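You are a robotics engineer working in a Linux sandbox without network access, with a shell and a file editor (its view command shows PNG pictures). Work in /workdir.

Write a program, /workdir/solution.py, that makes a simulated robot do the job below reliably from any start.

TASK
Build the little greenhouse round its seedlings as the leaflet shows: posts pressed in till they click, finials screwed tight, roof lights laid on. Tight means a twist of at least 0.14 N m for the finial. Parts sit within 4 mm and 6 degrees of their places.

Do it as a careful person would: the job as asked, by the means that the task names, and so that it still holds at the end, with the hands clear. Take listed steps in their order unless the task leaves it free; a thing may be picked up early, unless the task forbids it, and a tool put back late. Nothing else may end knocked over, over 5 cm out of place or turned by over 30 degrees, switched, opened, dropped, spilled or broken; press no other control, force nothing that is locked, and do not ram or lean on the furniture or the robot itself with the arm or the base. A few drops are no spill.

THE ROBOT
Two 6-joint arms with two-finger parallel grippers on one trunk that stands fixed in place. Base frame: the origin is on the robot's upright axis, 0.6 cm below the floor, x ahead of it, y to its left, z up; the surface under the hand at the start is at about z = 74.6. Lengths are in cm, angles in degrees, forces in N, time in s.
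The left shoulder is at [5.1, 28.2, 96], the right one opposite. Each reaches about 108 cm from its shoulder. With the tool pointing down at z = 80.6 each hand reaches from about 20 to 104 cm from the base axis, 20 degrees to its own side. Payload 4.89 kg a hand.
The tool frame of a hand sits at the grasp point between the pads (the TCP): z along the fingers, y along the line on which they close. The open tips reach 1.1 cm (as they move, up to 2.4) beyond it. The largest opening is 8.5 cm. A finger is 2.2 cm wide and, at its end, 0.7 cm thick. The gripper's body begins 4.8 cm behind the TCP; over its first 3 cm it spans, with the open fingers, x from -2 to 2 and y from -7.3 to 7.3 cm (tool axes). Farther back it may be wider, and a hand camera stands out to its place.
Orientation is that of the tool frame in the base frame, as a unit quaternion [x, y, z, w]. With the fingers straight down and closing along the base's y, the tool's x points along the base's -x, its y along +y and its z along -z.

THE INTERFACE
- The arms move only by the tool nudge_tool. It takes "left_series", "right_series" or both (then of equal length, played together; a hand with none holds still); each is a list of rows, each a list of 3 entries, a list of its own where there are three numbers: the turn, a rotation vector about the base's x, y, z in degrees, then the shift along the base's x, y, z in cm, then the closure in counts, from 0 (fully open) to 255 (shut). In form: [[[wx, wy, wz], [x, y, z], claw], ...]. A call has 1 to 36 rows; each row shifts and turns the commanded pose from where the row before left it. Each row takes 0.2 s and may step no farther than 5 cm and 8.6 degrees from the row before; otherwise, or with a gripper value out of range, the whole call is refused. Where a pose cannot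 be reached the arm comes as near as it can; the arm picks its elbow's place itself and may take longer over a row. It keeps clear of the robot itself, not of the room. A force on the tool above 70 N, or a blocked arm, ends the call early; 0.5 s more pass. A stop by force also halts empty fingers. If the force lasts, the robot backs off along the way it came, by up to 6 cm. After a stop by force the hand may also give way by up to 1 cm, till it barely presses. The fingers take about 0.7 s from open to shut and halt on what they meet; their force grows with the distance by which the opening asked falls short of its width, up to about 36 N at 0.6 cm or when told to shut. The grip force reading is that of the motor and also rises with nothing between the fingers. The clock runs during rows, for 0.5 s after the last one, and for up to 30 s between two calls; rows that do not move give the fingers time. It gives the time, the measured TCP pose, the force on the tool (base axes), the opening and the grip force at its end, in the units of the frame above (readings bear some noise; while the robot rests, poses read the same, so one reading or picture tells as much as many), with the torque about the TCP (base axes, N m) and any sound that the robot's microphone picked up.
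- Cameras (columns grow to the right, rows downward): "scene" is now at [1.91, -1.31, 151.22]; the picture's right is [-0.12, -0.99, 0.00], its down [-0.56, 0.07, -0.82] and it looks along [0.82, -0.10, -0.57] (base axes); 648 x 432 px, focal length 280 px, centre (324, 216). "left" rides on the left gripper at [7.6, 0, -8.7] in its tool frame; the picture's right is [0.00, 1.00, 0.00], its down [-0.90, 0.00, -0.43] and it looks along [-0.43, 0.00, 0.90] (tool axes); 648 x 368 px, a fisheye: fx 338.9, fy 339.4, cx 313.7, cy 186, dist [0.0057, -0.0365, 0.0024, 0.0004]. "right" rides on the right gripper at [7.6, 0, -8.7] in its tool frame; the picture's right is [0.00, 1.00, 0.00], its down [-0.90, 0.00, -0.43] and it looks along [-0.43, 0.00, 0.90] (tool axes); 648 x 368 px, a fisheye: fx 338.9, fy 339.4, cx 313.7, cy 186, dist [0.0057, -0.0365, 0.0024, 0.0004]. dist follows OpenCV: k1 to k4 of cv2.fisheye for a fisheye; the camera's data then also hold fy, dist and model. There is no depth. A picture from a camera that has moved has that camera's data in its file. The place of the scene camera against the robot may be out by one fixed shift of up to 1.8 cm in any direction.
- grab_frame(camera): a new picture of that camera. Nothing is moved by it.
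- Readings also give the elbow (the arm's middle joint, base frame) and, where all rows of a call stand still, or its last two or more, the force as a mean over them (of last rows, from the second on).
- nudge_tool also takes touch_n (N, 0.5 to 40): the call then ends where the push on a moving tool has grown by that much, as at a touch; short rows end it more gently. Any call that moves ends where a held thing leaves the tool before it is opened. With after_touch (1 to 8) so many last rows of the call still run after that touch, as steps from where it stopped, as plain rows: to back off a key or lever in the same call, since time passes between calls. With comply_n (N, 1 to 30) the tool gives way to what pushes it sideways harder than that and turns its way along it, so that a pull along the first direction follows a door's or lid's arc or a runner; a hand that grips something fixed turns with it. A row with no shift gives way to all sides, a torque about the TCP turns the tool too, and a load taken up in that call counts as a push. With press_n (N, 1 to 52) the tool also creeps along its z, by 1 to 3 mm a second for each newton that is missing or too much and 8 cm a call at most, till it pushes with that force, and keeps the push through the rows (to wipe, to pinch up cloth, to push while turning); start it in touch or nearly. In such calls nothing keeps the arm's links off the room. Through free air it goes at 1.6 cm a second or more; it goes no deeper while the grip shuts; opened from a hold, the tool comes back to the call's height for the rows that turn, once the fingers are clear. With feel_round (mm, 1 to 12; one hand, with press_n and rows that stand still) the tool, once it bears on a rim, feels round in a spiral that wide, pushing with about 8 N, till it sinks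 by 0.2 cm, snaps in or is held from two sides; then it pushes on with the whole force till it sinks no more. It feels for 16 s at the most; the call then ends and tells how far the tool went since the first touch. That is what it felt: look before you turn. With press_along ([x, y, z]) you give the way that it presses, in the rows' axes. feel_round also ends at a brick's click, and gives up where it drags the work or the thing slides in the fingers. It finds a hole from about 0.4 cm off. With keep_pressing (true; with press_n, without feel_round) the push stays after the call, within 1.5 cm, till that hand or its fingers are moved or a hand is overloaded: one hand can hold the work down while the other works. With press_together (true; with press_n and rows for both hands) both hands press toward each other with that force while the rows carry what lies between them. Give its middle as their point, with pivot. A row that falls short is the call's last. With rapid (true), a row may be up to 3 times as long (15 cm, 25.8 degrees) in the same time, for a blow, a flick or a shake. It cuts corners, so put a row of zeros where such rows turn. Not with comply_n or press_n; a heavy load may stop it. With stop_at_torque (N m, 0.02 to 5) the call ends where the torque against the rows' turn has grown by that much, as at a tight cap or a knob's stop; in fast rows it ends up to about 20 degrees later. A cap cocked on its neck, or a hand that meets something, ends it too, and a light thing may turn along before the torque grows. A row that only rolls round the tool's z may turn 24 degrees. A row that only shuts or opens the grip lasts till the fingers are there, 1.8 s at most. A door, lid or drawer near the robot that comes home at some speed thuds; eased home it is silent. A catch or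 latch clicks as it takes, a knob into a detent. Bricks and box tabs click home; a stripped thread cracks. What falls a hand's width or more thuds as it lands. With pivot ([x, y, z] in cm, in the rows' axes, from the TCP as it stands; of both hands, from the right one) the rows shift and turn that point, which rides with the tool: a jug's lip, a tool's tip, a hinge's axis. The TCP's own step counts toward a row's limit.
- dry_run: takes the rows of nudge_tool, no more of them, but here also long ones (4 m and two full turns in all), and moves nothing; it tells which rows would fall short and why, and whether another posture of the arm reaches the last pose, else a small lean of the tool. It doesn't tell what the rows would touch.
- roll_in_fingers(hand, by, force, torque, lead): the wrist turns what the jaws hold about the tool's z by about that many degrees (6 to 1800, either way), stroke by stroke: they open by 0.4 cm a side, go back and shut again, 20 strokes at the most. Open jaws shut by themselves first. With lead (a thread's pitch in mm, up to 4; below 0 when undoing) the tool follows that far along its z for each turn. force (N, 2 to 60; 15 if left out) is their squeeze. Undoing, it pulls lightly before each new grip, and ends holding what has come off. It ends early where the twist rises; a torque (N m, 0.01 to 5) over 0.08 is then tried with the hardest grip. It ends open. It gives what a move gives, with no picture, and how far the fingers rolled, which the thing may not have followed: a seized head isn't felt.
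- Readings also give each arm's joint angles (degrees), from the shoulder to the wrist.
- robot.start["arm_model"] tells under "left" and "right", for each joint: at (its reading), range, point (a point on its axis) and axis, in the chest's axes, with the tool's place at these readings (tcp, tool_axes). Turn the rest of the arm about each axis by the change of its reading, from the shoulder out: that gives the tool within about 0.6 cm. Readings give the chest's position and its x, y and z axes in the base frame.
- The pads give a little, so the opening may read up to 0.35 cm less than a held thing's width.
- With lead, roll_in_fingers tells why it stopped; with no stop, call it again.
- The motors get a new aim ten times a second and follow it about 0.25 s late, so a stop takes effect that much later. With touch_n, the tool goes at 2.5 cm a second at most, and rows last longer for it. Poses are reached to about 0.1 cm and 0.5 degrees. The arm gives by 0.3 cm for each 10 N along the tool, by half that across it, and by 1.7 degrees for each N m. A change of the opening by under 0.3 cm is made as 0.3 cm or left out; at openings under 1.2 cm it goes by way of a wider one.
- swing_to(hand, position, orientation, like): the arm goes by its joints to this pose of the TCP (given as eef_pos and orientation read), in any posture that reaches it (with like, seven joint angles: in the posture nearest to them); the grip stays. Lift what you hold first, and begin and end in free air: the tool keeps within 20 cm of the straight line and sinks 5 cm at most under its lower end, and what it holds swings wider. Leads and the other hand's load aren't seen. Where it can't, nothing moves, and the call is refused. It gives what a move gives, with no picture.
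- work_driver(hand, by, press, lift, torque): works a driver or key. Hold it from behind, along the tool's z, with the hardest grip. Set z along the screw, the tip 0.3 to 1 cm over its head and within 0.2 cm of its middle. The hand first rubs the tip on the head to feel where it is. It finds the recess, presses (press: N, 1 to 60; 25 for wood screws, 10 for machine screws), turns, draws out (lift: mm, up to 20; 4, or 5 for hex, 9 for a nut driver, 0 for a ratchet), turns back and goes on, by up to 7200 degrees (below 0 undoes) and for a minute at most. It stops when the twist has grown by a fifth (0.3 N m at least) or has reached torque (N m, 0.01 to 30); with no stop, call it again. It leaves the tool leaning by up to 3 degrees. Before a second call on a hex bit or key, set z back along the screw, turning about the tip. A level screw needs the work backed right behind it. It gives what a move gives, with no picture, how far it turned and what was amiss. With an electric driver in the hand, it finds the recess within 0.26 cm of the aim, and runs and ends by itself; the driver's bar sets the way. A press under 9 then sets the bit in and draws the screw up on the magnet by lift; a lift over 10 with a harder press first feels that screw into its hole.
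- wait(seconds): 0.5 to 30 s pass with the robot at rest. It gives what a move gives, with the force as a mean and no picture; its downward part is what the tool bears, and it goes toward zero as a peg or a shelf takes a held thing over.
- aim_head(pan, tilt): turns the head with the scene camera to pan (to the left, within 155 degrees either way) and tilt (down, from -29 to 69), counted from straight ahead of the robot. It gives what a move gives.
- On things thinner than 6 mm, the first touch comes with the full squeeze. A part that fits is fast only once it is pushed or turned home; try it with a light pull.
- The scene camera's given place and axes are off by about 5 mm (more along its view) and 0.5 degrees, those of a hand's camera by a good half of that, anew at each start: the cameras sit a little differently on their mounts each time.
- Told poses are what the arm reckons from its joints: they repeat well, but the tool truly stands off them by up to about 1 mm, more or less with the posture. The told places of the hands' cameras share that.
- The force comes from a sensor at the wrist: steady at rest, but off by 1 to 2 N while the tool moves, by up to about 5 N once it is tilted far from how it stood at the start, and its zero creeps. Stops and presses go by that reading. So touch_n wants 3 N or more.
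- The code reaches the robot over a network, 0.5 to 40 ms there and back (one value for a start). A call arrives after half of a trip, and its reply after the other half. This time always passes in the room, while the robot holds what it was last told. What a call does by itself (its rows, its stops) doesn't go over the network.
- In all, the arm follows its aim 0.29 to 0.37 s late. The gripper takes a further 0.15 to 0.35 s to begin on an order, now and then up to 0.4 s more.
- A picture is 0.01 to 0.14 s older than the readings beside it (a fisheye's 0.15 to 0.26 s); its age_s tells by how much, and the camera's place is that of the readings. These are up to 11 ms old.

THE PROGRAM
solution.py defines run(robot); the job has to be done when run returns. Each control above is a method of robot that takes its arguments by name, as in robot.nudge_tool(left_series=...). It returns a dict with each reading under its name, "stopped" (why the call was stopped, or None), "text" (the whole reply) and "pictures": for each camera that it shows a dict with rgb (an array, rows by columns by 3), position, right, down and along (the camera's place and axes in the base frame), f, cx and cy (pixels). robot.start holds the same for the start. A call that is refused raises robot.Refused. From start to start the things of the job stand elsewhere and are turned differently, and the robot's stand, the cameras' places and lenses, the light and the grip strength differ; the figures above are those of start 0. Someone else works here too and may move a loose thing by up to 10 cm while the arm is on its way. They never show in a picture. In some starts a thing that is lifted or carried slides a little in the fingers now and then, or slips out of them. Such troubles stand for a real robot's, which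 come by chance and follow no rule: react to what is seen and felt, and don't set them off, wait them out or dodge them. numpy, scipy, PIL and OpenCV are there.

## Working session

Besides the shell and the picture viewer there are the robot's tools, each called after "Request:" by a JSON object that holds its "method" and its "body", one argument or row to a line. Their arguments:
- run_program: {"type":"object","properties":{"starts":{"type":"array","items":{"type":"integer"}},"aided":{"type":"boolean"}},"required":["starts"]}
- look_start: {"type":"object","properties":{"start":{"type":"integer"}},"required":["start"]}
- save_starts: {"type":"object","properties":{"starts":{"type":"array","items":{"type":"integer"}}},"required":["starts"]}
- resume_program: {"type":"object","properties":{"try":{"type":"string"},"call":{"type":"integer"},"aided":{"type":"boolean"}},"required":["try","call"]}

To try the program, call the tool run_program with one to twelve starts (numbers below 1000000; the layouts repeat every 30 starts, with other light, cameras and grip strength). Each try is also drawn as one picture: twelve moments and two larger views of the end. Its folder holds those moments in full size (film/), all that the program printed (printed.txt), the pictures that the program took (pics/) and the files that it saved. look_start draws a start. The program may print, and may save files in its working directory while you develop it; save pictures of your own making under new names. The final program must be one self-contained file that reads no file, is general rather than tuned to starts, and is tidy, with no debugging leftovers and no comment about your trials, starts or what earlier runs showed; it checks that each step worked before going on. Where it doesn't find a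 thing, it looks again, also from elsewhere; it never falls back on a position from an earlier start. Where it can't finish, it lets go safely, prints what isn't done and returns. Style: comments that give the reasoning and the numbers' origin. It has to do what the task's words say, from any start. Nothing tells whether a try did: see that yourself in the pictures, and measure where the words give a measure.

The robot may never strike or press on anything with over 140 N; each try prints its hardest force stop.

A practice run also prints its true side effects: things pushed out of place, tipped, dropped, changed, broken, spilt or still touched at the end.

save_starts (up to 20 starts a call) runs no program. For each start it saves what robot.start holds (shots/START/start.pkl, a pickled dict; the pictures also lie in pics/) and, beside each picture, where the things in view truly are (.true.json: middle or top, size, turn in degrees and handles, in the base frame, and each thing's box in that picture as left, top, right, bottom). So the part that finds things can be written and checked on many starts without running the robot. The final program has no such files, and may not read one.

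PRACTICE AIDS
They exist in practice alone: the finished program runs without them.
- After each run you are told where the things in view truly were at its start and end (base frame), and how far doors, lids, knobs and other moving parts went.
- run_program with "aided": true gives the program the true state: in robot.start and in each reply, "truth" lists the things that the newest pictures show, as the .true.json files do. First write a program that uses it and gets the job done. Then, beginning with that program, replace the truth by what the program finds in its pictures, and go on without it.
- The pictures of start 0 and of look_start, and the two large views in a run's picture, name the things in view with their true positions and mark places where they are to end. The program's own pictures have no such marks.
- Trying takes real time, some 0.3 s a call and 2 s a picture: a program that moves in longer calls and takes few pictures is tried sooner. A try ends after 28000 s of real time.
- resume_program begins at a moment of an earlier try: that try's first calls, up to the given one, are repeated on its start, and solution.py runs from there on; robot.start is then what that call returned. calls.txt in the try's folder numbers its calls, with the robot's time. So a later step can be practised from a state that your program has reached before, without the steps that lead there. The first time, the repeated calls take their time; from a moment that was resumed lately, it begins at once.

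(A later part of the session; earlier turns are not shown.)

View /workdir/view/m.png

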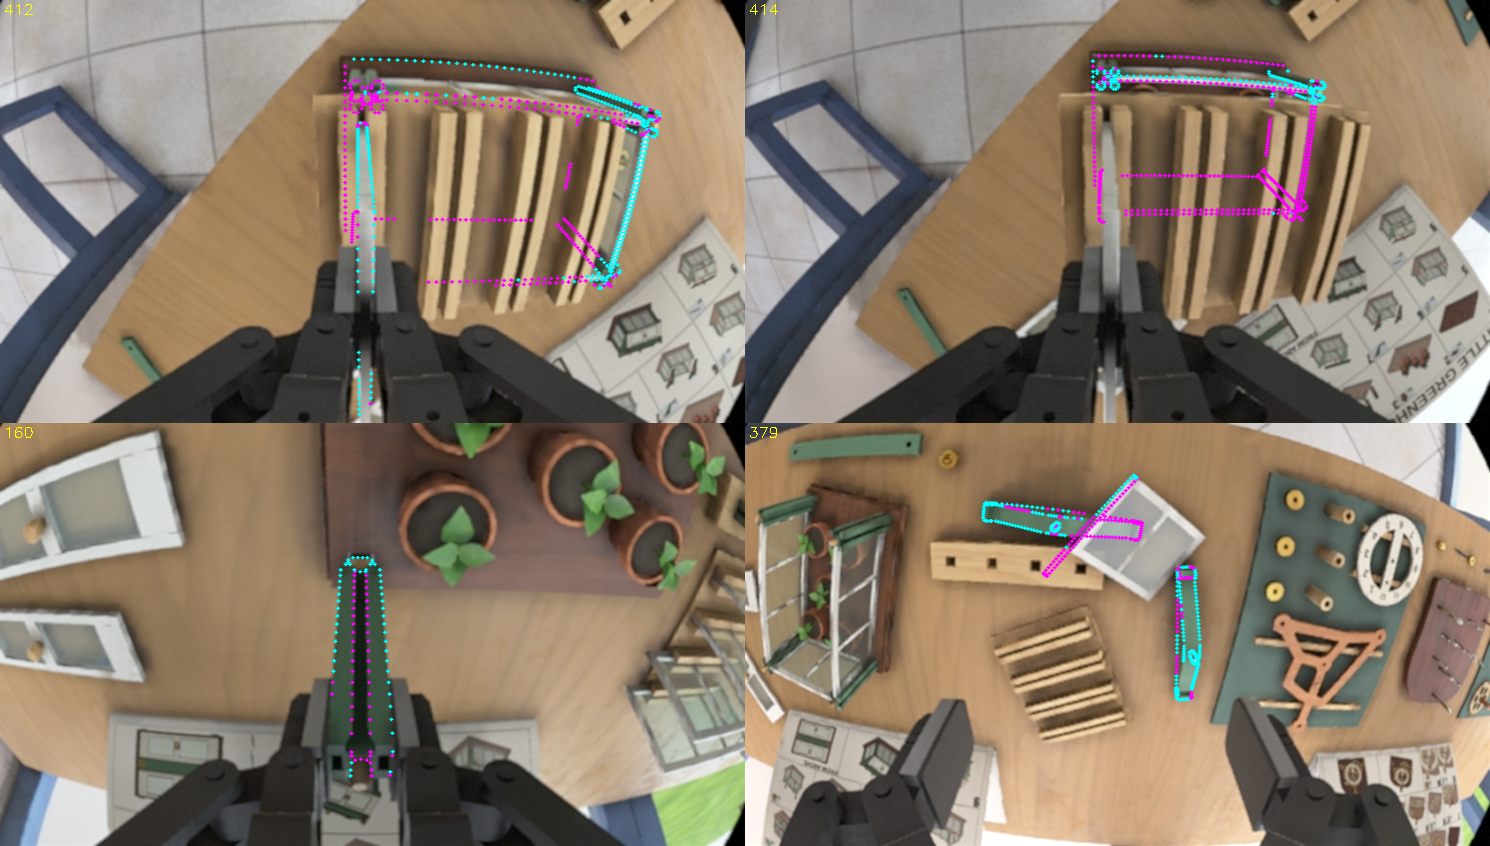

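```bash
cd /workdir && ls && wc -l src/*.py
```

```text
dev
pics
runs
shots
solution.py
src
start0
view
   14 src/00_head.py
   98 src/10_geometry.py
  132 src/20_shapes.py
  163 src/30_edges.py
  171 src/40_search.py
  156 src/50_arm.py
  244 src/60_plan.py
  450 src/70_job.py
 1428 total
```

```bash
cd /workdir && cat src/00_head.py src/10_geometry.py src/20_shapes.py
```

```text
"""Builds the little greenhouse round its seedlings.

Lengths are in cm, angles in degrees; poses are 4x4 matrices.
"""
import contextlib
import itertools

import cv2
import numpy as np
from numpy.linalg import inv, norm
from scipy import ndimage
from scipy.spatial import ConvexHull
from scipy.spatial.transform import Rotation


# ---------------------------------------------------------------- geometry

def pose(shift=(0, 0, 0), turn=(0, 0, 0)):
    """The pose with this origin and this rotation vector."""
    T = np.eye(4)
    T[:3, :3] = Rotation.from_rotvec(np.radians(turn)).as_matrix()
    T[:3, 3] = shift
    return T


def upright(x=0, y=0, z=0, yaw=0):
    return pose((x, y, z), (0, 0, yaw))


def apply(T, points):
    return np.asarray(points) @ T[:3, :3].T + T[:3, 3]


def turn_of(T):
    return np.degrees(Rotation.from_matrix(T[:3, :3]).as_rotvec())


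def yaw_of(T):
    return np.degrees(np.arctan2(T[1, 0], T[0, 0]))


def unit(v):
    return v / (norm(v, axis=-1, keepdims=True) + 1e-12)


def dot(a, b):
    return (a * b).sum(-1)


def ramp(value, zero, one):
    return np.clip((value - zero) / (one - zero), 0, 1)


def box(paint, *spans):
    """A span is a pair of limits or half a width."""
    return paint, list(itertools.product(*[s if np.ndim(s) else (-s, s) for s in spans]))


def lathe(paint, profile, x=0, y=0, sides=16):
    """An upright round solid from (radius, height) pairs."""
    angles = (np.arange(sides) + 0.5) * 2 * np.pi / sides
    grow = 2 / (1 + np.cos(np.pi / sides))      # the polygon straddles the circle
    return paint, [(x + grow * r * np.cos(a), y + grow * r * np.sin(a), z)
                   for r, z in profile for a in angles]


def slab(paint, outline, half):
    """An outline in x and z, drawn out along y."""
    return paint, [(x, y, z) for x, z in outline for y in (-half, half)]


class Shape:
    """A union of painted convex solids, with sample points along their edges."""

    def __init__(self, *solids, spacing=0.3):
        planes, edges, self.starts = [], [], []
        self.paints = np.array([PAINTS.index(paint) for paint, _ in solids])
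        self.corners = np.vstack([points for _, points in solids]).astype(float)
        self.middle = (self.corners.min(0) + self.corners.max(0)) / 2
        self.radius = norm(self.corners - self.middle, axis=1).max()
        for paint, (_, points) in zip(self.paints, solids):
            hull = ConvexHull(points)
            self.starts.append(len(planes))
            planes += list(np.unique(hull.equations.round(6), axis=0))
            for i, j in ((i, j) for i, near in enumerate(hull.neighbors) for j in near if i < j):
                one, other = hull.equations[[i, j], :3]
                if one @ other < 0.9999:
                    a, b = hull.points[np.intersect1d(hull.simplices[i], hull.simplices[j])]
                    count = round(np.interp(norm(b - a) / spacing, (1, 12, 72), (1, 12, 32)))
                    edges += [[*(a + (b - a) * (k + 1) / (count + 1)), *unit(b - a), *one, *other, paint]
                              for k in range(count)]
        self.planes = np.array(planes, np.float32)
        self.edges = np.array(edges)
        # A thinned-out set of edge points and corners, for keeping clear of other things.
        points = np.vstack([self.corners, self.edges[:, :3]])
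        self.rim = points[np.unique(np.floor(points / 1.1), axis=0, return_index=True)[1]]

    def cast(self, origin, rays):
        """The distance to the first hit of each ray (inf for a miss), and the paint there."""
        slope = rays.astype(np.float32) @ self.planes[:, :3].T + np.float32(1e-12)
        depth = -(self.planes @ [*origin, 1]).astype(np.float32) / slope
        enter = np.maximum.reduceat(np.where(slope < 0, depth, -np.inf), self.starts, axis=1)
        leave = np.minimum.reduceat(np.where(slope > 0, depth, np.inf), self.starts, axis=1)
        enter[(enter > leave) | (enter < 0)] = np.inf
        return enter.min(1), self.paints[enter.argmin(1)]

    def distance(self, points, down):
        """Roughly how far points lie outside; all that is below a solid counts as inside it."""
        heights = points.astype(np.float32) @ self.planes[:, :3].T + self.planes[:, 3]
        heights[:, self.planes[:, :3] @ down > 0.8] = -np.inf
        return np.maximum.reduceat(heights, self.starts, axis=1).min(1)


# ---------------------------------------------------------------- the kit
# All sizes and colours are measured from the hand cameras' pictures. A part's origin is the
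# middle of the face it stands on, x its length, y its thickness.

# A colour is (log brightness, log red/green, log green/blue): shade changes only the first.
COLOURS = {
    'table': (4.73, 0.27, 0.35), 'wood': (5.0, 0.24, 0.34), 'red': (4.46, 0.37, 0.2), 'dark': (3.5, 0.3, 0.19),
    'green': (4.4, -0.26, 0.23), 'white': (5.39, 0.03, 0.03), 'glass': (4.8, 0.06, 0.12), 'clay': (4.4, 0.51, 0.32),
    'soil': (3.87, 0.18, 0.15), 'brass': (5.0, 0.05, 0.65), 'steel': (5.0, 0.05, 0.08), 'black': (4.0, 0.05, 0.04),
    'hole': (3.3, -0.05, 0.1), 'skirting': (3.8, 0.4, 0.38), 'leaf': (4.6, -0.35, 0.7), 'paper': (5.0, 0.06, 0.1), 'other': (0, 0, 0)}
PAINTS = list(COLOURS)
BOTH = (-1, 1)
SOCKETS = [(9.8 * i, 6.3 * j) for i in BOTH for j in BOTH]
SEATS = [(0, 0)] + [(6 * i, 2.8 * j) for i in BOTH for j in BOTH]
DECK = 2.4                  # top of the plinth
EAVES = DECK + 10           # top of the posts
RIDGE = EAVES + 4.7         # top of the gables


def pane_shape(half):
    return Shape(box('glass', half - 0.005, 0.2, (0, 9.8)), box('white', half, 0.205, (9.79, 9.805)),
                 *[box('white', (i * (half - 0.01), i * half), 0.205, (0, 9.8)) for i in BOTH], spacing=0.15)


SHAPES = {
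    'plinth': Shape(box('skirting', 11.8, 8.3, (0, 0.6)), box('skirting', 11.4, 7.9, (0, DECK - 0.005)),
                    box('red', 11.4, 7.9, (DECK - 0.005, DECK)),
                    *[box('dark', (x - 0.62, x + 0.62), (y - 0.62, y + 0.62), (DECK, DECK + 0.005))
                      for x, y in SOCKETS],
                    *[lathe('dark', [(1.8, DECK), (1.8, DECK + 0.005)], x, y) for x, y in SEATS]),
    'pot': Shape(lathe('clay', [(1.5, 0), (2.0, 3.1)]), lathe('clay', [(2.12, 3.1), (2.12, 4)], sides=24),
                 lathe('soil', [(1.83, 4), (1.83, 4.005)], sides=24),
                 lathe('leaf', [(0.3, 4.6), (1.6, 5.3), (1.2, 6.1)], sides=8)),
    'post': Shape(box('green', 0.5, 0.5, (0, 10)), box('wood', 0.6, 0.6, (-1.2, 0)),
                  *[box('green', (0.27 * i, 0.9 * i), (0.27 * j, 0.9 * j), (0, 10)) for i in BOTH for j in BOTH],
                  lathe('wood', [(0.3, 10), (0.3, 10.8)], sides=10)),
    'long pane': pane_shape(9.25),
    'short pane': pane_shape(5.75),
    'gable': Shape(slab('green', [(i * x, z) for i in BOTH for x, z in ((7.5, 0), (7.5, 1.05), (1.2, 4.7))], 0.9),
                   *[slab('green', [(i * x, z) for x, z in
                                    ((7.4, 0), (7.5, 1.05), (7.85, 1.7), (8.6, 1.3), (8.6, 0))], 0.9) for i in BOTH],
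                   lathe('steel', [(0.3, 4.7), (0.3, 6.6)], sides=10)),
    'beam': Shape(box('green', 11.2, 1.2, (0, 1)),
                  *[lathe('hole', [(0.38, 1), (0.38, 1.005)], 9.8 * i, sides=10) for i in BOTH]),
    'finial': Shape(lathe('brass', [(1.08, 0), (1.08, 1)], sides=40),
                    lathe('brass', [(0.35, 1), (0.55, 1.3), (0.55, 1.65), (0.07, 2.5)], sides=8)),
    'roof light': Shape(box('white', 10.7, 3.5, (0.6, 1.2)), box('white', 8.5, 2, (0, 0.6)),
                        *[box('glass', (0.82 * i, 8.12 * i), 2.6, (1.2, 1.205)) for i in BOTH],
                        lathe('wood', [(0.72, 1.2), (0.72, 2.8)], sides=12)),
    'post rack': Shape(box('table', 10, 2.2, (0, 1.7))),
    'pane rack': Shape(box('table', 6.5, 9, (0, 0.6)),
                       *[box('table', 6, (y - 1.1, y + 1.1), (0, 2.4)) for y in (-6.75, -2.25, 2.25, 6.75)]),
    # From the middle of its foot; only the lowest strip is looked for.
    'leaflet': Shape(slab('paper', [(0, 0), (1.6, 0), (1.6, 4)], 20.5),
                     slab('other', [(1.6, 0), (1.6, 4), (11, 30), (22, 0)], 21)),
    # Another kit lies on and beyond this mat, with brass parts of its own.
    'mat': Shape(box('green', 17.2, 13.6, (0, 0.3)), box('other', 15.5, 12, (0, 4))),
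    # From the front right corner; a wall stands at that end.
    'table': Shape(box('table', (0, 68), (0, 180), (-3, 0)), box('other', (-40, 90), (-20, -2), (-50, 150)),
                   box('other', (0, 68), (130, 180), (0, 6))),
}
RACKS = {'post rack': [('post', upright(x, 0, 1.7)) for x in (-7.5, -2.5, 2.5, 7.5)],
         'pane rack': [('short pane' if y < 0 else 'long pane', upright(0, y, 0.6)) for y in (-6.75, -2.25, 2.25, 6.75)]}


def tip_reach(width):
    """How far the finger tips stand beyond the TCP: they swing on links 5.7 cm long."""
    return np.sqrt(5.715 ** 2 - (width / 2 - 0.49) ** 2) - 3.255


def fingers_shape(width):
    """The pads exactly, for they show how the camera sits, and the links behind them roughly."""
    y, z, solids = width / 2, tip_reach(width), []
    for i in BOTH:
        solids += [box('black', 0.97, (i * (y - 0.02), i * (y + 0.79)), (z - 3.6, z - 0.07)),
                   box('other', 0.7, (i * (y + 0.7), i * (y + 1.5)), (z - 4, z - 0.6)),
                   ('other', [(x, i * b, c) for x in (-1.9, 1.9) for b, c in
                              ((y + 0.6, z - 3.7), (y + 3, z - 3.9), (6.5, -7), (0.6, -7))])]
    return Shape(*solids, spacing=0.2)


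class Thing:
    """Something in the room. With a parent (a rack, the plinth, a hand) it moves along with that."""

    def __init__(self, kind, T=None, parent=None, shape=None):
        self.kind, self.parent = kind, parent
        self.local = np.eye(4) if T is None else T
        self.shape = shape or SHAPES[kind]

    @property
    def T(self):
        return self.parent.T @ self.local if self.parent else self.local

    @T.setter
    def T(self, T):
        self.local = inv(self.parent.T) @ T if self.parent else T

    def attach(self, parent):
        T = self.T
        self.parent = parent
        self.T = T


def cast(things, origin, rays):
    """The distance and paint of the first thing on each ray."""
    depth, paint = np.full(len(rays), np.inf), np.full(len(rays), PAINTS.index('other'))
    for thing in things:
        T, shape = thing.T, thing.shape
        toward = apply(T, shape.middle) - origin
        near = np.flatnonzero(toward @ toward - (rays @ toward) ** 2 < shape.radius ** 2)
        if len(near):
            hit, hit_paint = shape.cast(apply(inv(T), origin), rays[near] @ T[:3, :3])
            first = hit < depth[near]
            depth[near[first]], paint[near[first]] = hit[first], hit_paint[first]
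    return depth, paint


def gaps(things, points, most=3.0):
    """How far each point is from the things, and from the space beneath them."""
    result = np.full(len(points), most)
    for thing in things:
        T, shape = thing.T, thing.shape
        near = np.flatnonzero(norm((points - apply(T, shape.middle))[:, :2], axis=1) < shape.radius + most)
        if len(near):
            result[near] = np.minimum(result[near], shape.distance(apply(inv(T), points[near]), -T[2, :3]))
    return result


def family(thing, things):
    return [thing] + [t for t in things if t.parent is thing]
```

```bash
cd /workdir && cat src/30_edges.py src/40_search.py
```

```text
# ---------------------------------------------------------------- measuring by outlines

TRUST = np.array([0.25, 1, 1], np.float32)      # hue counts for more than brightness
SHADES = np.array(list(COLOURS.values())) * TRUST
# The glossy skirting serves only as a background; solids of later paints are too rough even for that.
VAGUE = PAINTS.index('skirting')


class View:
    """A picture from a hand's fisheye camera."""

    def __init__(self, picture, hand):
        self.hand, self.rgb = hand, np.ascontiguousarray(picture['rgb'])
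        axes = np.column_stack([picture['right'], picture['down'], picture['along']])
        self.told = pose(picture['position'], turn_of(axes))
        self.focal = np.array([picture['f'], picture['fy']])
        self.centre = np.array([picture['cx'], picture['cy']])
        self.lens = [*picture['dist'][::-1], 1]
        self.fingers = Thing('fingers', hand.T, shape=fingers_shape(hand.width))
        logs = np.log(cv2.GaussianBlur(self.rgb.astype(np.float32), (0, 0), 0.7) + 12)
        self.image = logs @ np.array([[1 / 3, 1, 0], [1 / 3, -1, 1], [1 / 3, 0, -1]], np.float32) * TRUST
        # The table top serves as the grey card for exposure and colour cast.
        for _ in range(2):
            tint = (self.image[::4, ::4] - SHADES[0]).reshape(-1, 3)
            tint = tint[(abs(tint) < (0.25, 0.09, 0.09)).all(1)]
            if len(tint) > 500:
                self.image -= np.median(tint, axis=0)

    @property
    def T(self):
        return self.told @ self.hand.mount

    def project(self, points):
        local = apply(inv(self.T), points)
        radius = np.hypot(local[..., 0], local[..., 1]) + 1e-9
        angle = np.minimum(np.arctan2(radius, local[..., 2]), 1.4)
        return local[..., :2] * (angle * np.polyval(self.lens, angle ** 2) / radius)[..., None] * self.focal + self.centre

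    def shows(self, pixels, border=4):
        """The lens leaves the picture's corners black beyond about 330 px from its centre."""
        size = np.array(self.rgb.shape[1::-1])
        return ((pixels > border) & (pixels < size - 1 - border)).all(-1) & (norm(pixels - self.centre, axis=-1) < 320)


class Outline:
    """The visible outline of a thing in a view, and how the picture's colour changes across it."""

    STEP = 0.5      # px between the samples across an edge

    def __init__(self, view, thing, things, reach):
        self.view, self.thing, self.reach = view, thing, reach
        T, edges = thing.T, thing.shape.edges
        sight = edges[:, :3] - apply(inv(T), view.T[:3, 3])
        normals = edges[:, 6:12].reshape(-1, 2, 3)
        facing = -dot(unit(sight)[:, None], normals)
        low, high, sharp = facing.min(1), facing.max(1), dot(normals[:, 0], normals[:, 1]) < 0.7
        # A face seen at a glancing angle mirrors the table, so there the outline is the edge before it.
        glancing = sharp & (low >= 0) & (low < 0.25) & (high > 0.5)
        keep = (glancing | (low < 0) & (high > 0.12 * sharp)) & view.shows(view.project(apply(T, edges[:, :3])))
        away = normals[np.arange(len(edges)), facing.argmin(1)]
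        edges, sight, glancing = edges[keep], sight[keep], glancing[keep]
        out = unit(np.cross(sight, edges[:, 3:6]))
        out *= np.sign(dot(out, away[keep]))[:, None]
        # One ray grazes the edge, to see if it is hidden; two pass 1.7 px to either side of it.
        rays = np.vstack([unit(unit(sight) + k * out) for k in (1e-4, -0.005, 0.005)]) @ T[:3, :3].T
        depth, paint = (a.reshape(3, -1) for a in cast([view.fingers, *things], view.T[:3, 3], rays))
        paint[2, glancing & (paint[2] == paint[1])] = 0
        step = SHADES[paint[1]] - SHADES[paint[2]]
        keep = ((depth[0] > norm(sight, axis=1) - np.where(paint[0] == 0, 0.6, 0.1)) & (paint[1] == edges[:, 12])
                & (norm(step, axis=1) > 0.12) & (paint[1] < VAGUE) & (paint[2] <= VAGUE))
        self.points, self.paints, step = edges[keep, :3], paint[1:, keep].T, step[keep]
        self.pixels = view.project(apply(T, self.points))
        along = unit(view.project(apply(T, self.points + 0.01 * edges[keep, 3:6])) - self.pixels)
        across = view.project(apply(T, self.points + 0.01 * out[keep])) - self.pixels
        self.across = unit(across - along * dot(across, along)[:, None])
        self.steps = np.arange(-reach, reach + 0.1, self.STEP)
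        self.contrast = np.zeros((len(self.points), len(self.steps)))
        if len(self.points):
            wider = np.arange(-reach - 1, reach + 1.1, self.STEP)
            line = self.pixels[:, None] + self.across[:, None] * wider[:, None]
            colour = sum(cv2.remap(view.image, (line + k * along[:, None]).astype(np.float32), None,
                                   cv2.INTER_LINEAR, borderMode=cv2.BORDER_REPLICATE) for k in (-1, 0, 1)) / 3
            inside = dot(colour, (step / dot(step, step)[:, None])[:, None])
            self.contrast = inside[:, :-4] - inside[:, 4:]      # share of the expected step, over 2 px
        # Every crest of the contrast is a place where the edge may be.
        before, at, after = self.contrast[:, :-2], self.contrast[:, 1:-1], self.contrast[:, 2:]
        crest = (at > before) & (at >= after)
        self.places = self.steps[1:-1] + crest * self.STEP / 2 * (before - after) / np.minimum(before - 2 * at + after, -1e-9)
        self.strength = crest * ramp(at, 0.08, 0.4)

    def offsets(self):
        """How far the modelled outline has moved outward since the picture was sampled, in px."""
        return dot(self.view.project(apply(self.thing.T, self.points)) - self.pixels, self.across)


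def align(pairs, things, place, spread):
    """Fits the parameters of place(x), which are expected within `spread` of 0, so that the outlines of
    the (view, thing) pairs fall on edges."""
    # A last parameter lets the outlines swell by about half a pixel, as blur makes bright things do.
    spread = np.array(spread, float)
    x, random = np.zeros(len(spread) + 1), np.random.default_rng(0)
    prior = np.eye(len(x))
    for reach, tolerances in ((20, (2.5, 1.5, 1)), (4, (1, 0.8, 0.8))):
        place(x[:-1] * spread)
        outlines = [Outline(view, thing, things, reach) for view, thing in pairs]
        places = np.vstack([o.places for o in outlines])
        strength = np.vstack([o.strength for o in outlines])
        if len(places) < 8:
            place(0 * spread)
            return Fit(0 * spread, spread, 0, outlines)
        slopes = np.full((len(places), len(x)), 0.5)
        for k in np.arange(len(spread)):
            place((x + 0.01 * prior[k])[:-1] * spread)
            slopes[:, k] = np.concatenate([o.offsets() for o in outlines]) / 0.01
        # The few points on a short edge may tell as much as the many on a long one.
        leverage = dot(slopes @ inv(slopes.T @ slopes + prior), slopes)
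        leverage /= leverage.sum()
        rows, move, x[-1] = np.arange(len(places)), 0 * x, 0
        if reach > 4:
            # Neighbouring edges are easily mistaken, so first draw many poses and keep the best.
            for scale, blur in ((1, 4), (0.4, 3), (0.15, 2)):
                bell = np.exp(-0.5 * (np.arange(-3 * blur, 3 * blur + 1) / blur) ** 2)
                support = np.exp(ndimage.grey_dilation(np.log(strength + 1e-6), structure=np.log(bell)[None]))
                draws = move + scale * np.vstack([0 * x, random.normal(size=(600, len(x)))])
                columns = np.rint((draws @ slopes.T + reach) / Outline.STEP - 1).astype(int)
                score = support[rows, np.clip(columns, 0, support.shape[1] - 1)] @ leverage
                move = draws[np.argmax(score - 0.004 * dot(draws, draws))]
        for tolerance in np.repeat(tolerances, 2):
            misses = places - (slopes @ move)[:, None]
            weights = strength * np.exp(-0.5 * (misses / tolerance) ** 2)
            best = weights.argmax(1)
            weight = weights[rows, best]
            information = slopes.T @ (slopes * weight[:, None]) + prior
            move = np.linalg.solve(information, slopes.T @ (weight * places[rows, best]) - x)
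        x += move
    place(x[:-1] * spread)
    found = weight > 0.15
    fit = Fit(x[:-1] * spread, np.sqrt(np.diag(inv(information)))[:-1] * spread, leverage @ found, outlines)
    fit.weakest = np.min((found @ slopes ** 2 + 5) / ((slopes ** 2).sum(0) + 5))
    return fit


class Fit:
    def __init__(self, change, doubt, share, outlines):
        self.change, self.doubt, self.share, self.outlines = change, doubt, share, outlines
        self.weakest = 0
        self.count = sum(len(o.points) for o in outlines)


def refit(thing, views, things, spread, about=None):
    """Corrects the pose of a thing, with all that rides on it. `spread` holds three shifts and three
    turns, in the axes of the pose `about` (by default the thing's own)."""
    start = thing.T
    about = start if about is None else about
    rest = inv(about) @ start

    def place(x):
        thing.T = about @ pose(x[:3], x[3:]) @ rest

    riders = [t for t in family(thing, things) if t is thing or t.kind != 'pot']     # pots sit loosely
    return align([(view, t) for view in views for t in riders], things, place, spread)


# ---------------------------------------------------------------- finding things by their colour

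CELL = 0.4
TELLING_PAINT = {'leaflet': 'paper', 'plinth': 'red', 'pot': 'leaf', 'finial': 'brass',
                 'mat': 'green', 'post rack': 'green', 'post': 'green', 'gable': 'green', 'beam': 'green',
                 'pane rack': 'white', 'long pane': 'white', 'short pane': 'white', 'roof light': 'white'}


def likeness(view, paint):
    """For each pixel: how much it looks like the paint, and whether the fingers leave it free."""
    light, red, yellow = np.moveaxis(view.image / TRUST, -1, 0)
    pale = ramp(abs(red), 0.17, 0.11) * ramp(yellow, 0.22, 0.14)
    like = {'table': ramp(red, 0.1, 0.16) * ramp(yellow - red, -0.07, -0.02) * ramp(yellow - red, 0.26, 0.2),
            'red': ramp(red - yellow, 0.02, 0.08) * ramp(red, 0.15, 0.22) * ramp(light, 3.8, 4.1),
            'green': ramp(red, 0.05, -0.1) * ramp(yellow, 0.5, 0.4) * ramp(yellow, 0, 0.06),
            'leaf': ramp(red, 0, -0.15) * ramp(yellow, 0.36, 0.46),
            'brass': ramp(yellow - red, 0.18, 0.3) * ramp(red, -0.05, 0.03),
            'white': pale * ramp(light, 4.85, 5.15),
            'paper': pale * ramp(light, 4.2, 4.5)}[paint]
    free = np.ones(like.shape, np.float32)
    points = view.fingers.shape.edges[:, :3]
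    for side in BOTH:
        pixels = view.project(apply(view.fingers.T, points[side * points[:, 1] > 0]))
        cv2.fillConvexPoly(free, cv2.convexHull(pixels.astype(np.int32)), 0)
    return np.dstack([like * free, free]).astype(np.float32)


def layers(views, paint, xs, ys, heights):
    """For each height, a map of how much the views agree that this paint is there."""
    likes, result = [likeness(view, paint) for view in views], {}
    for z in heights:
        points = np.stack(np.meshgrid(xs, ys, z, indexing='ij'), -1)[:, :, 0]
        total = np.zeros((len(xs), len(ys), 2))
        for view, like in zip(views, likes):
            pixels = view.project(points)
            weight = view.shows(pixels) * (40 / norm(points - view.T[:3, 3], axis=-1)) ** 4
            total += cv2.remap(like, pixels.astype(np.float32), None, cv2.INTER_LINEAR) * weight[..., None]
        result[z] = (total[..., 0] / (total[..., 1] + 1e-3)).astype(np.float32)
    return result


def pattern(things):
    """The paint of things that stand at the origin, and points just inside and just outside it."""
    paint = TELLING_PAINT[things[0].kind]
    size = max(norm(apply(t.T, t.shape.corners)[:, :2], axis=1).max() for t in things) + 2
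    axis = np.arange(-size, size, CELL)
    eye = np.array([0, 0, 2000.0])
    rays = unit(np.stack(np.meshgrid(axis, axis, 0, indexing='ij'), -1).reshape(-1, 3) - eye)
    depth, seen = (a.reshape(len(axis), -1) for a in cast(things, eye, rays))
    inside = seen == PAINTS.index(paint)
    distance, nearest = ndimage.distance_transform_edt(~inside, CELL, return_indices=True)
    points = eye + rays.reshape(len(axis), -1, 3) * depth[tuple(nearest)][..., None]
    unknown = np.isfinite(depth) & (seen == PAINTS.index('other'))
    random = np.random.default_rng(0)
    return paint, [random.permutation(points[mask])[:120] for mask in (
        inside & (ndimage.distance_transform_edt(inside | unknown, CELL) < 1.3),
        (distance > 0.7) & (distance < 1.3) & ~unknown)]


def candidates(views, paint, sets, centre, span, yaws):
    """Where within `span` of `centre` a pattern shows, the best first: (score from 0 to 1, pose)."""
    points = np.vstack(sets)
    weights = np.concatenate([np.full(len(s), sign / len(s), np.float32) for s, sign in zip(sets, (1, -1))])
    heights = centre[2] + np.round(points[:, 2] * 2) / 2
    cells = [np.rint(apply(upright(yaw=yaw), points)[:, :2] / CELL).astype(int) for yaw in yaws]
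    low, high = np.min(cells, (0, 1)), np.max(cells, (0, 1))
    half = np.ceil(np.array(span) / CELL).astype(int)
    xs, ys = (centre[k] + CELL * np.arange(low[k] - half[k], high[k] + half[k] + 1) for k in (0, 1))
    maps = layers(views, paint, xs, ys, set(heights))
    scores = np.zeros((len(yaws), *(2 * half + 1)), np.float32)
    for score, offsets in zip(scores, cells):
        for (i, j), z, weight in zip(offsets - low, heights, weights):
            score += weight * maps[z][i:i + score.shape[0], j:j + score.shape[1]]
    best = scores.max(0)
    peaks = np.argwhere((best == ndimage.maximum_filter(best, 7)) & (best > 0.12))
    return [(best[i, j], upright(*(centre[:2] + CELL * ([i, j] - half)), centre[2], yaws[scores[:, i, j].argmax()]))
            for i, j in sorted(peaks, key=lambda p: -best[tuple(p)])[:30]]


class Scene:
    """What is known to be on the table."""

    def __init__(self):
        self.table = Thing('table')
        self.things = [self.table]

    @property
    def level(self):
        return self.table.T[2, 3]

    def all(self, kind):
        return [t for t in self.things if t.kind == kind]

    def others(self, *things):
        return [t for t in self.things if t not in things and t.parent not in things]

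    def on_table(self, points, margin=0):
        return (apply(inv(self.table.T), points)[..., :2] > margin).all(-1) & (
            apply(inv(self.table.T), points)[..., 0] < 66 - margin)

    def find_table(self, views, level):
        """By its front edge and its right end."""
        sets = [np.array([(d, y, 0) for y in range(2, 112, 2)] + [(x, d, 0) for x in range(2, 50)]) for d in (0.6, -0.6)]
        found = candidates(views, 'table', sets, np.array([60, -70, level]), (22, 35), np.arange(-15, 15, 0.5))
        if not found or found[0][0] < 0.4:
            return False
        self.table.T = found[0][1]
        return True

    def find_bystanders(self, views):
        for kind, middle in (('leaflet', (46, 64, 0)), ('mat', (24, 128, 0))):
            found = candidates(views, *pattern([Thing(kind)]), apply(self.table.T, middle), (15, 30),
                               yaw_of(self.table.T) + np.arange(-20, 21, 2))
            self.things += [Thing(kind, T) for score, T in found[:1] if score > 0.4]

    def calibrate(self, views):
        """Fits how the cameras sit on their mounts, the table's height and all places together."""
        hands = list(dict.fromkeys(view.hand for view in views))
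        loose = [t for t in self.things if not t.parent and t is not self.table]
        table, starts = self.table.T, [t.T for t in loose]
        mounts = [hand.mount for hand in hands]

        def place(x):
            self.table.T = upright(z=x[0]) @ table
            threes = iter(x[1:].reshape(-1, 3))
            for hand, mount in zip(hands, mounts):
                hand.mount = mount @ pose(next(threes), next(threes))
            for thing, start, (dx, dy, yaw) in zip(loose, starts, threes):
                thing.T = start @ upright(dx, dy, x[0], yaw)

        crisp = [t for t in self.things if t.kind not in ('table', 'leaflet', 'mat', 'pot', 'finial')]
        pairs = [(view, t) for view in views for t in [view.fingers, *crisp]]
        return align(pairs, self.things, place, [0.4] + [0.25] * 6 * len(hands) + [0.3, 0.3, 1] * len(loose))

    def follow(self, thing, views, spread, about=None, sags=()):
        """Measures a thing again, and says whether it is still about there. Unless it matches as if it had
        hardly moved, it is also tried lower by the `sags`, and with a wider spread."""
        before, best = thing.T, (0.45, None)
        for sag, scale, penalty in ((0, 1, 0), *[(sag, 1, 0.08) for sag in sags], (0, 4, 0.1)):
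            thing.T = upright(z=-sag) @ before
            fit = refit(thing, views, self.things, scale * np.array(spread), about)
            best = max(best, (fit.share - penalty, thing.T), key=lambda b: b[0])
            if best[0] > 0.78:
                break
        thing.T = before if best[1] is None else best[1]
        return best[1] is not None

    def seek(self, thing, views, centre=None, span=(42, 68), height=0):
        """Looks for a thing round `centre`, or all over the table, and says whether it is found."""
        centre = apply(self.table.T, (33, 64, 0)) if centre is None else np.array([*centre[:2], self.level])
        group, others, before, found = family(thing, self.things), self.others(thing), thing.T, []
        yaws = [0] if thing.kind in ('pot', 'finial') else np.arange(0, 360 if thing.kind == 'pane rack' else 180, 3)
        thing.T = np.eye(4)
        for score, T in candidates(views, *pattern(group), centre, span, yaws):
            thing.T = T
            foot = apply(T, 0.7 * thing.shape.edges[:, :3] + 0.3 * thing.shape.middle)
            foot[:, 2] = self.level + 0.2
            if len(found) < 5 and self.on_table(T[:3, 3]) and np.mean(gaps(others, foot) < 0) < 0.25:
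                fit = refit(thing, views, self.things, (0.3, 0.3, height, 0, 0, 1.5))
                found.append((score * fit.share, thing.T))
        quality, thing.T = max([(0.15, before)] + found, key=lambda f: f[0])
        return quality > 0.15

    def add(self, kind, views, height=0):
        thing = Thing(kind)
        self.things += [thing] + [Thing(part, T, thing) for part, T in RACKS.get(kind, [])]
        if self.seek(thing, views, height=height):
            return thing
        self.things = self.others(thing)
```

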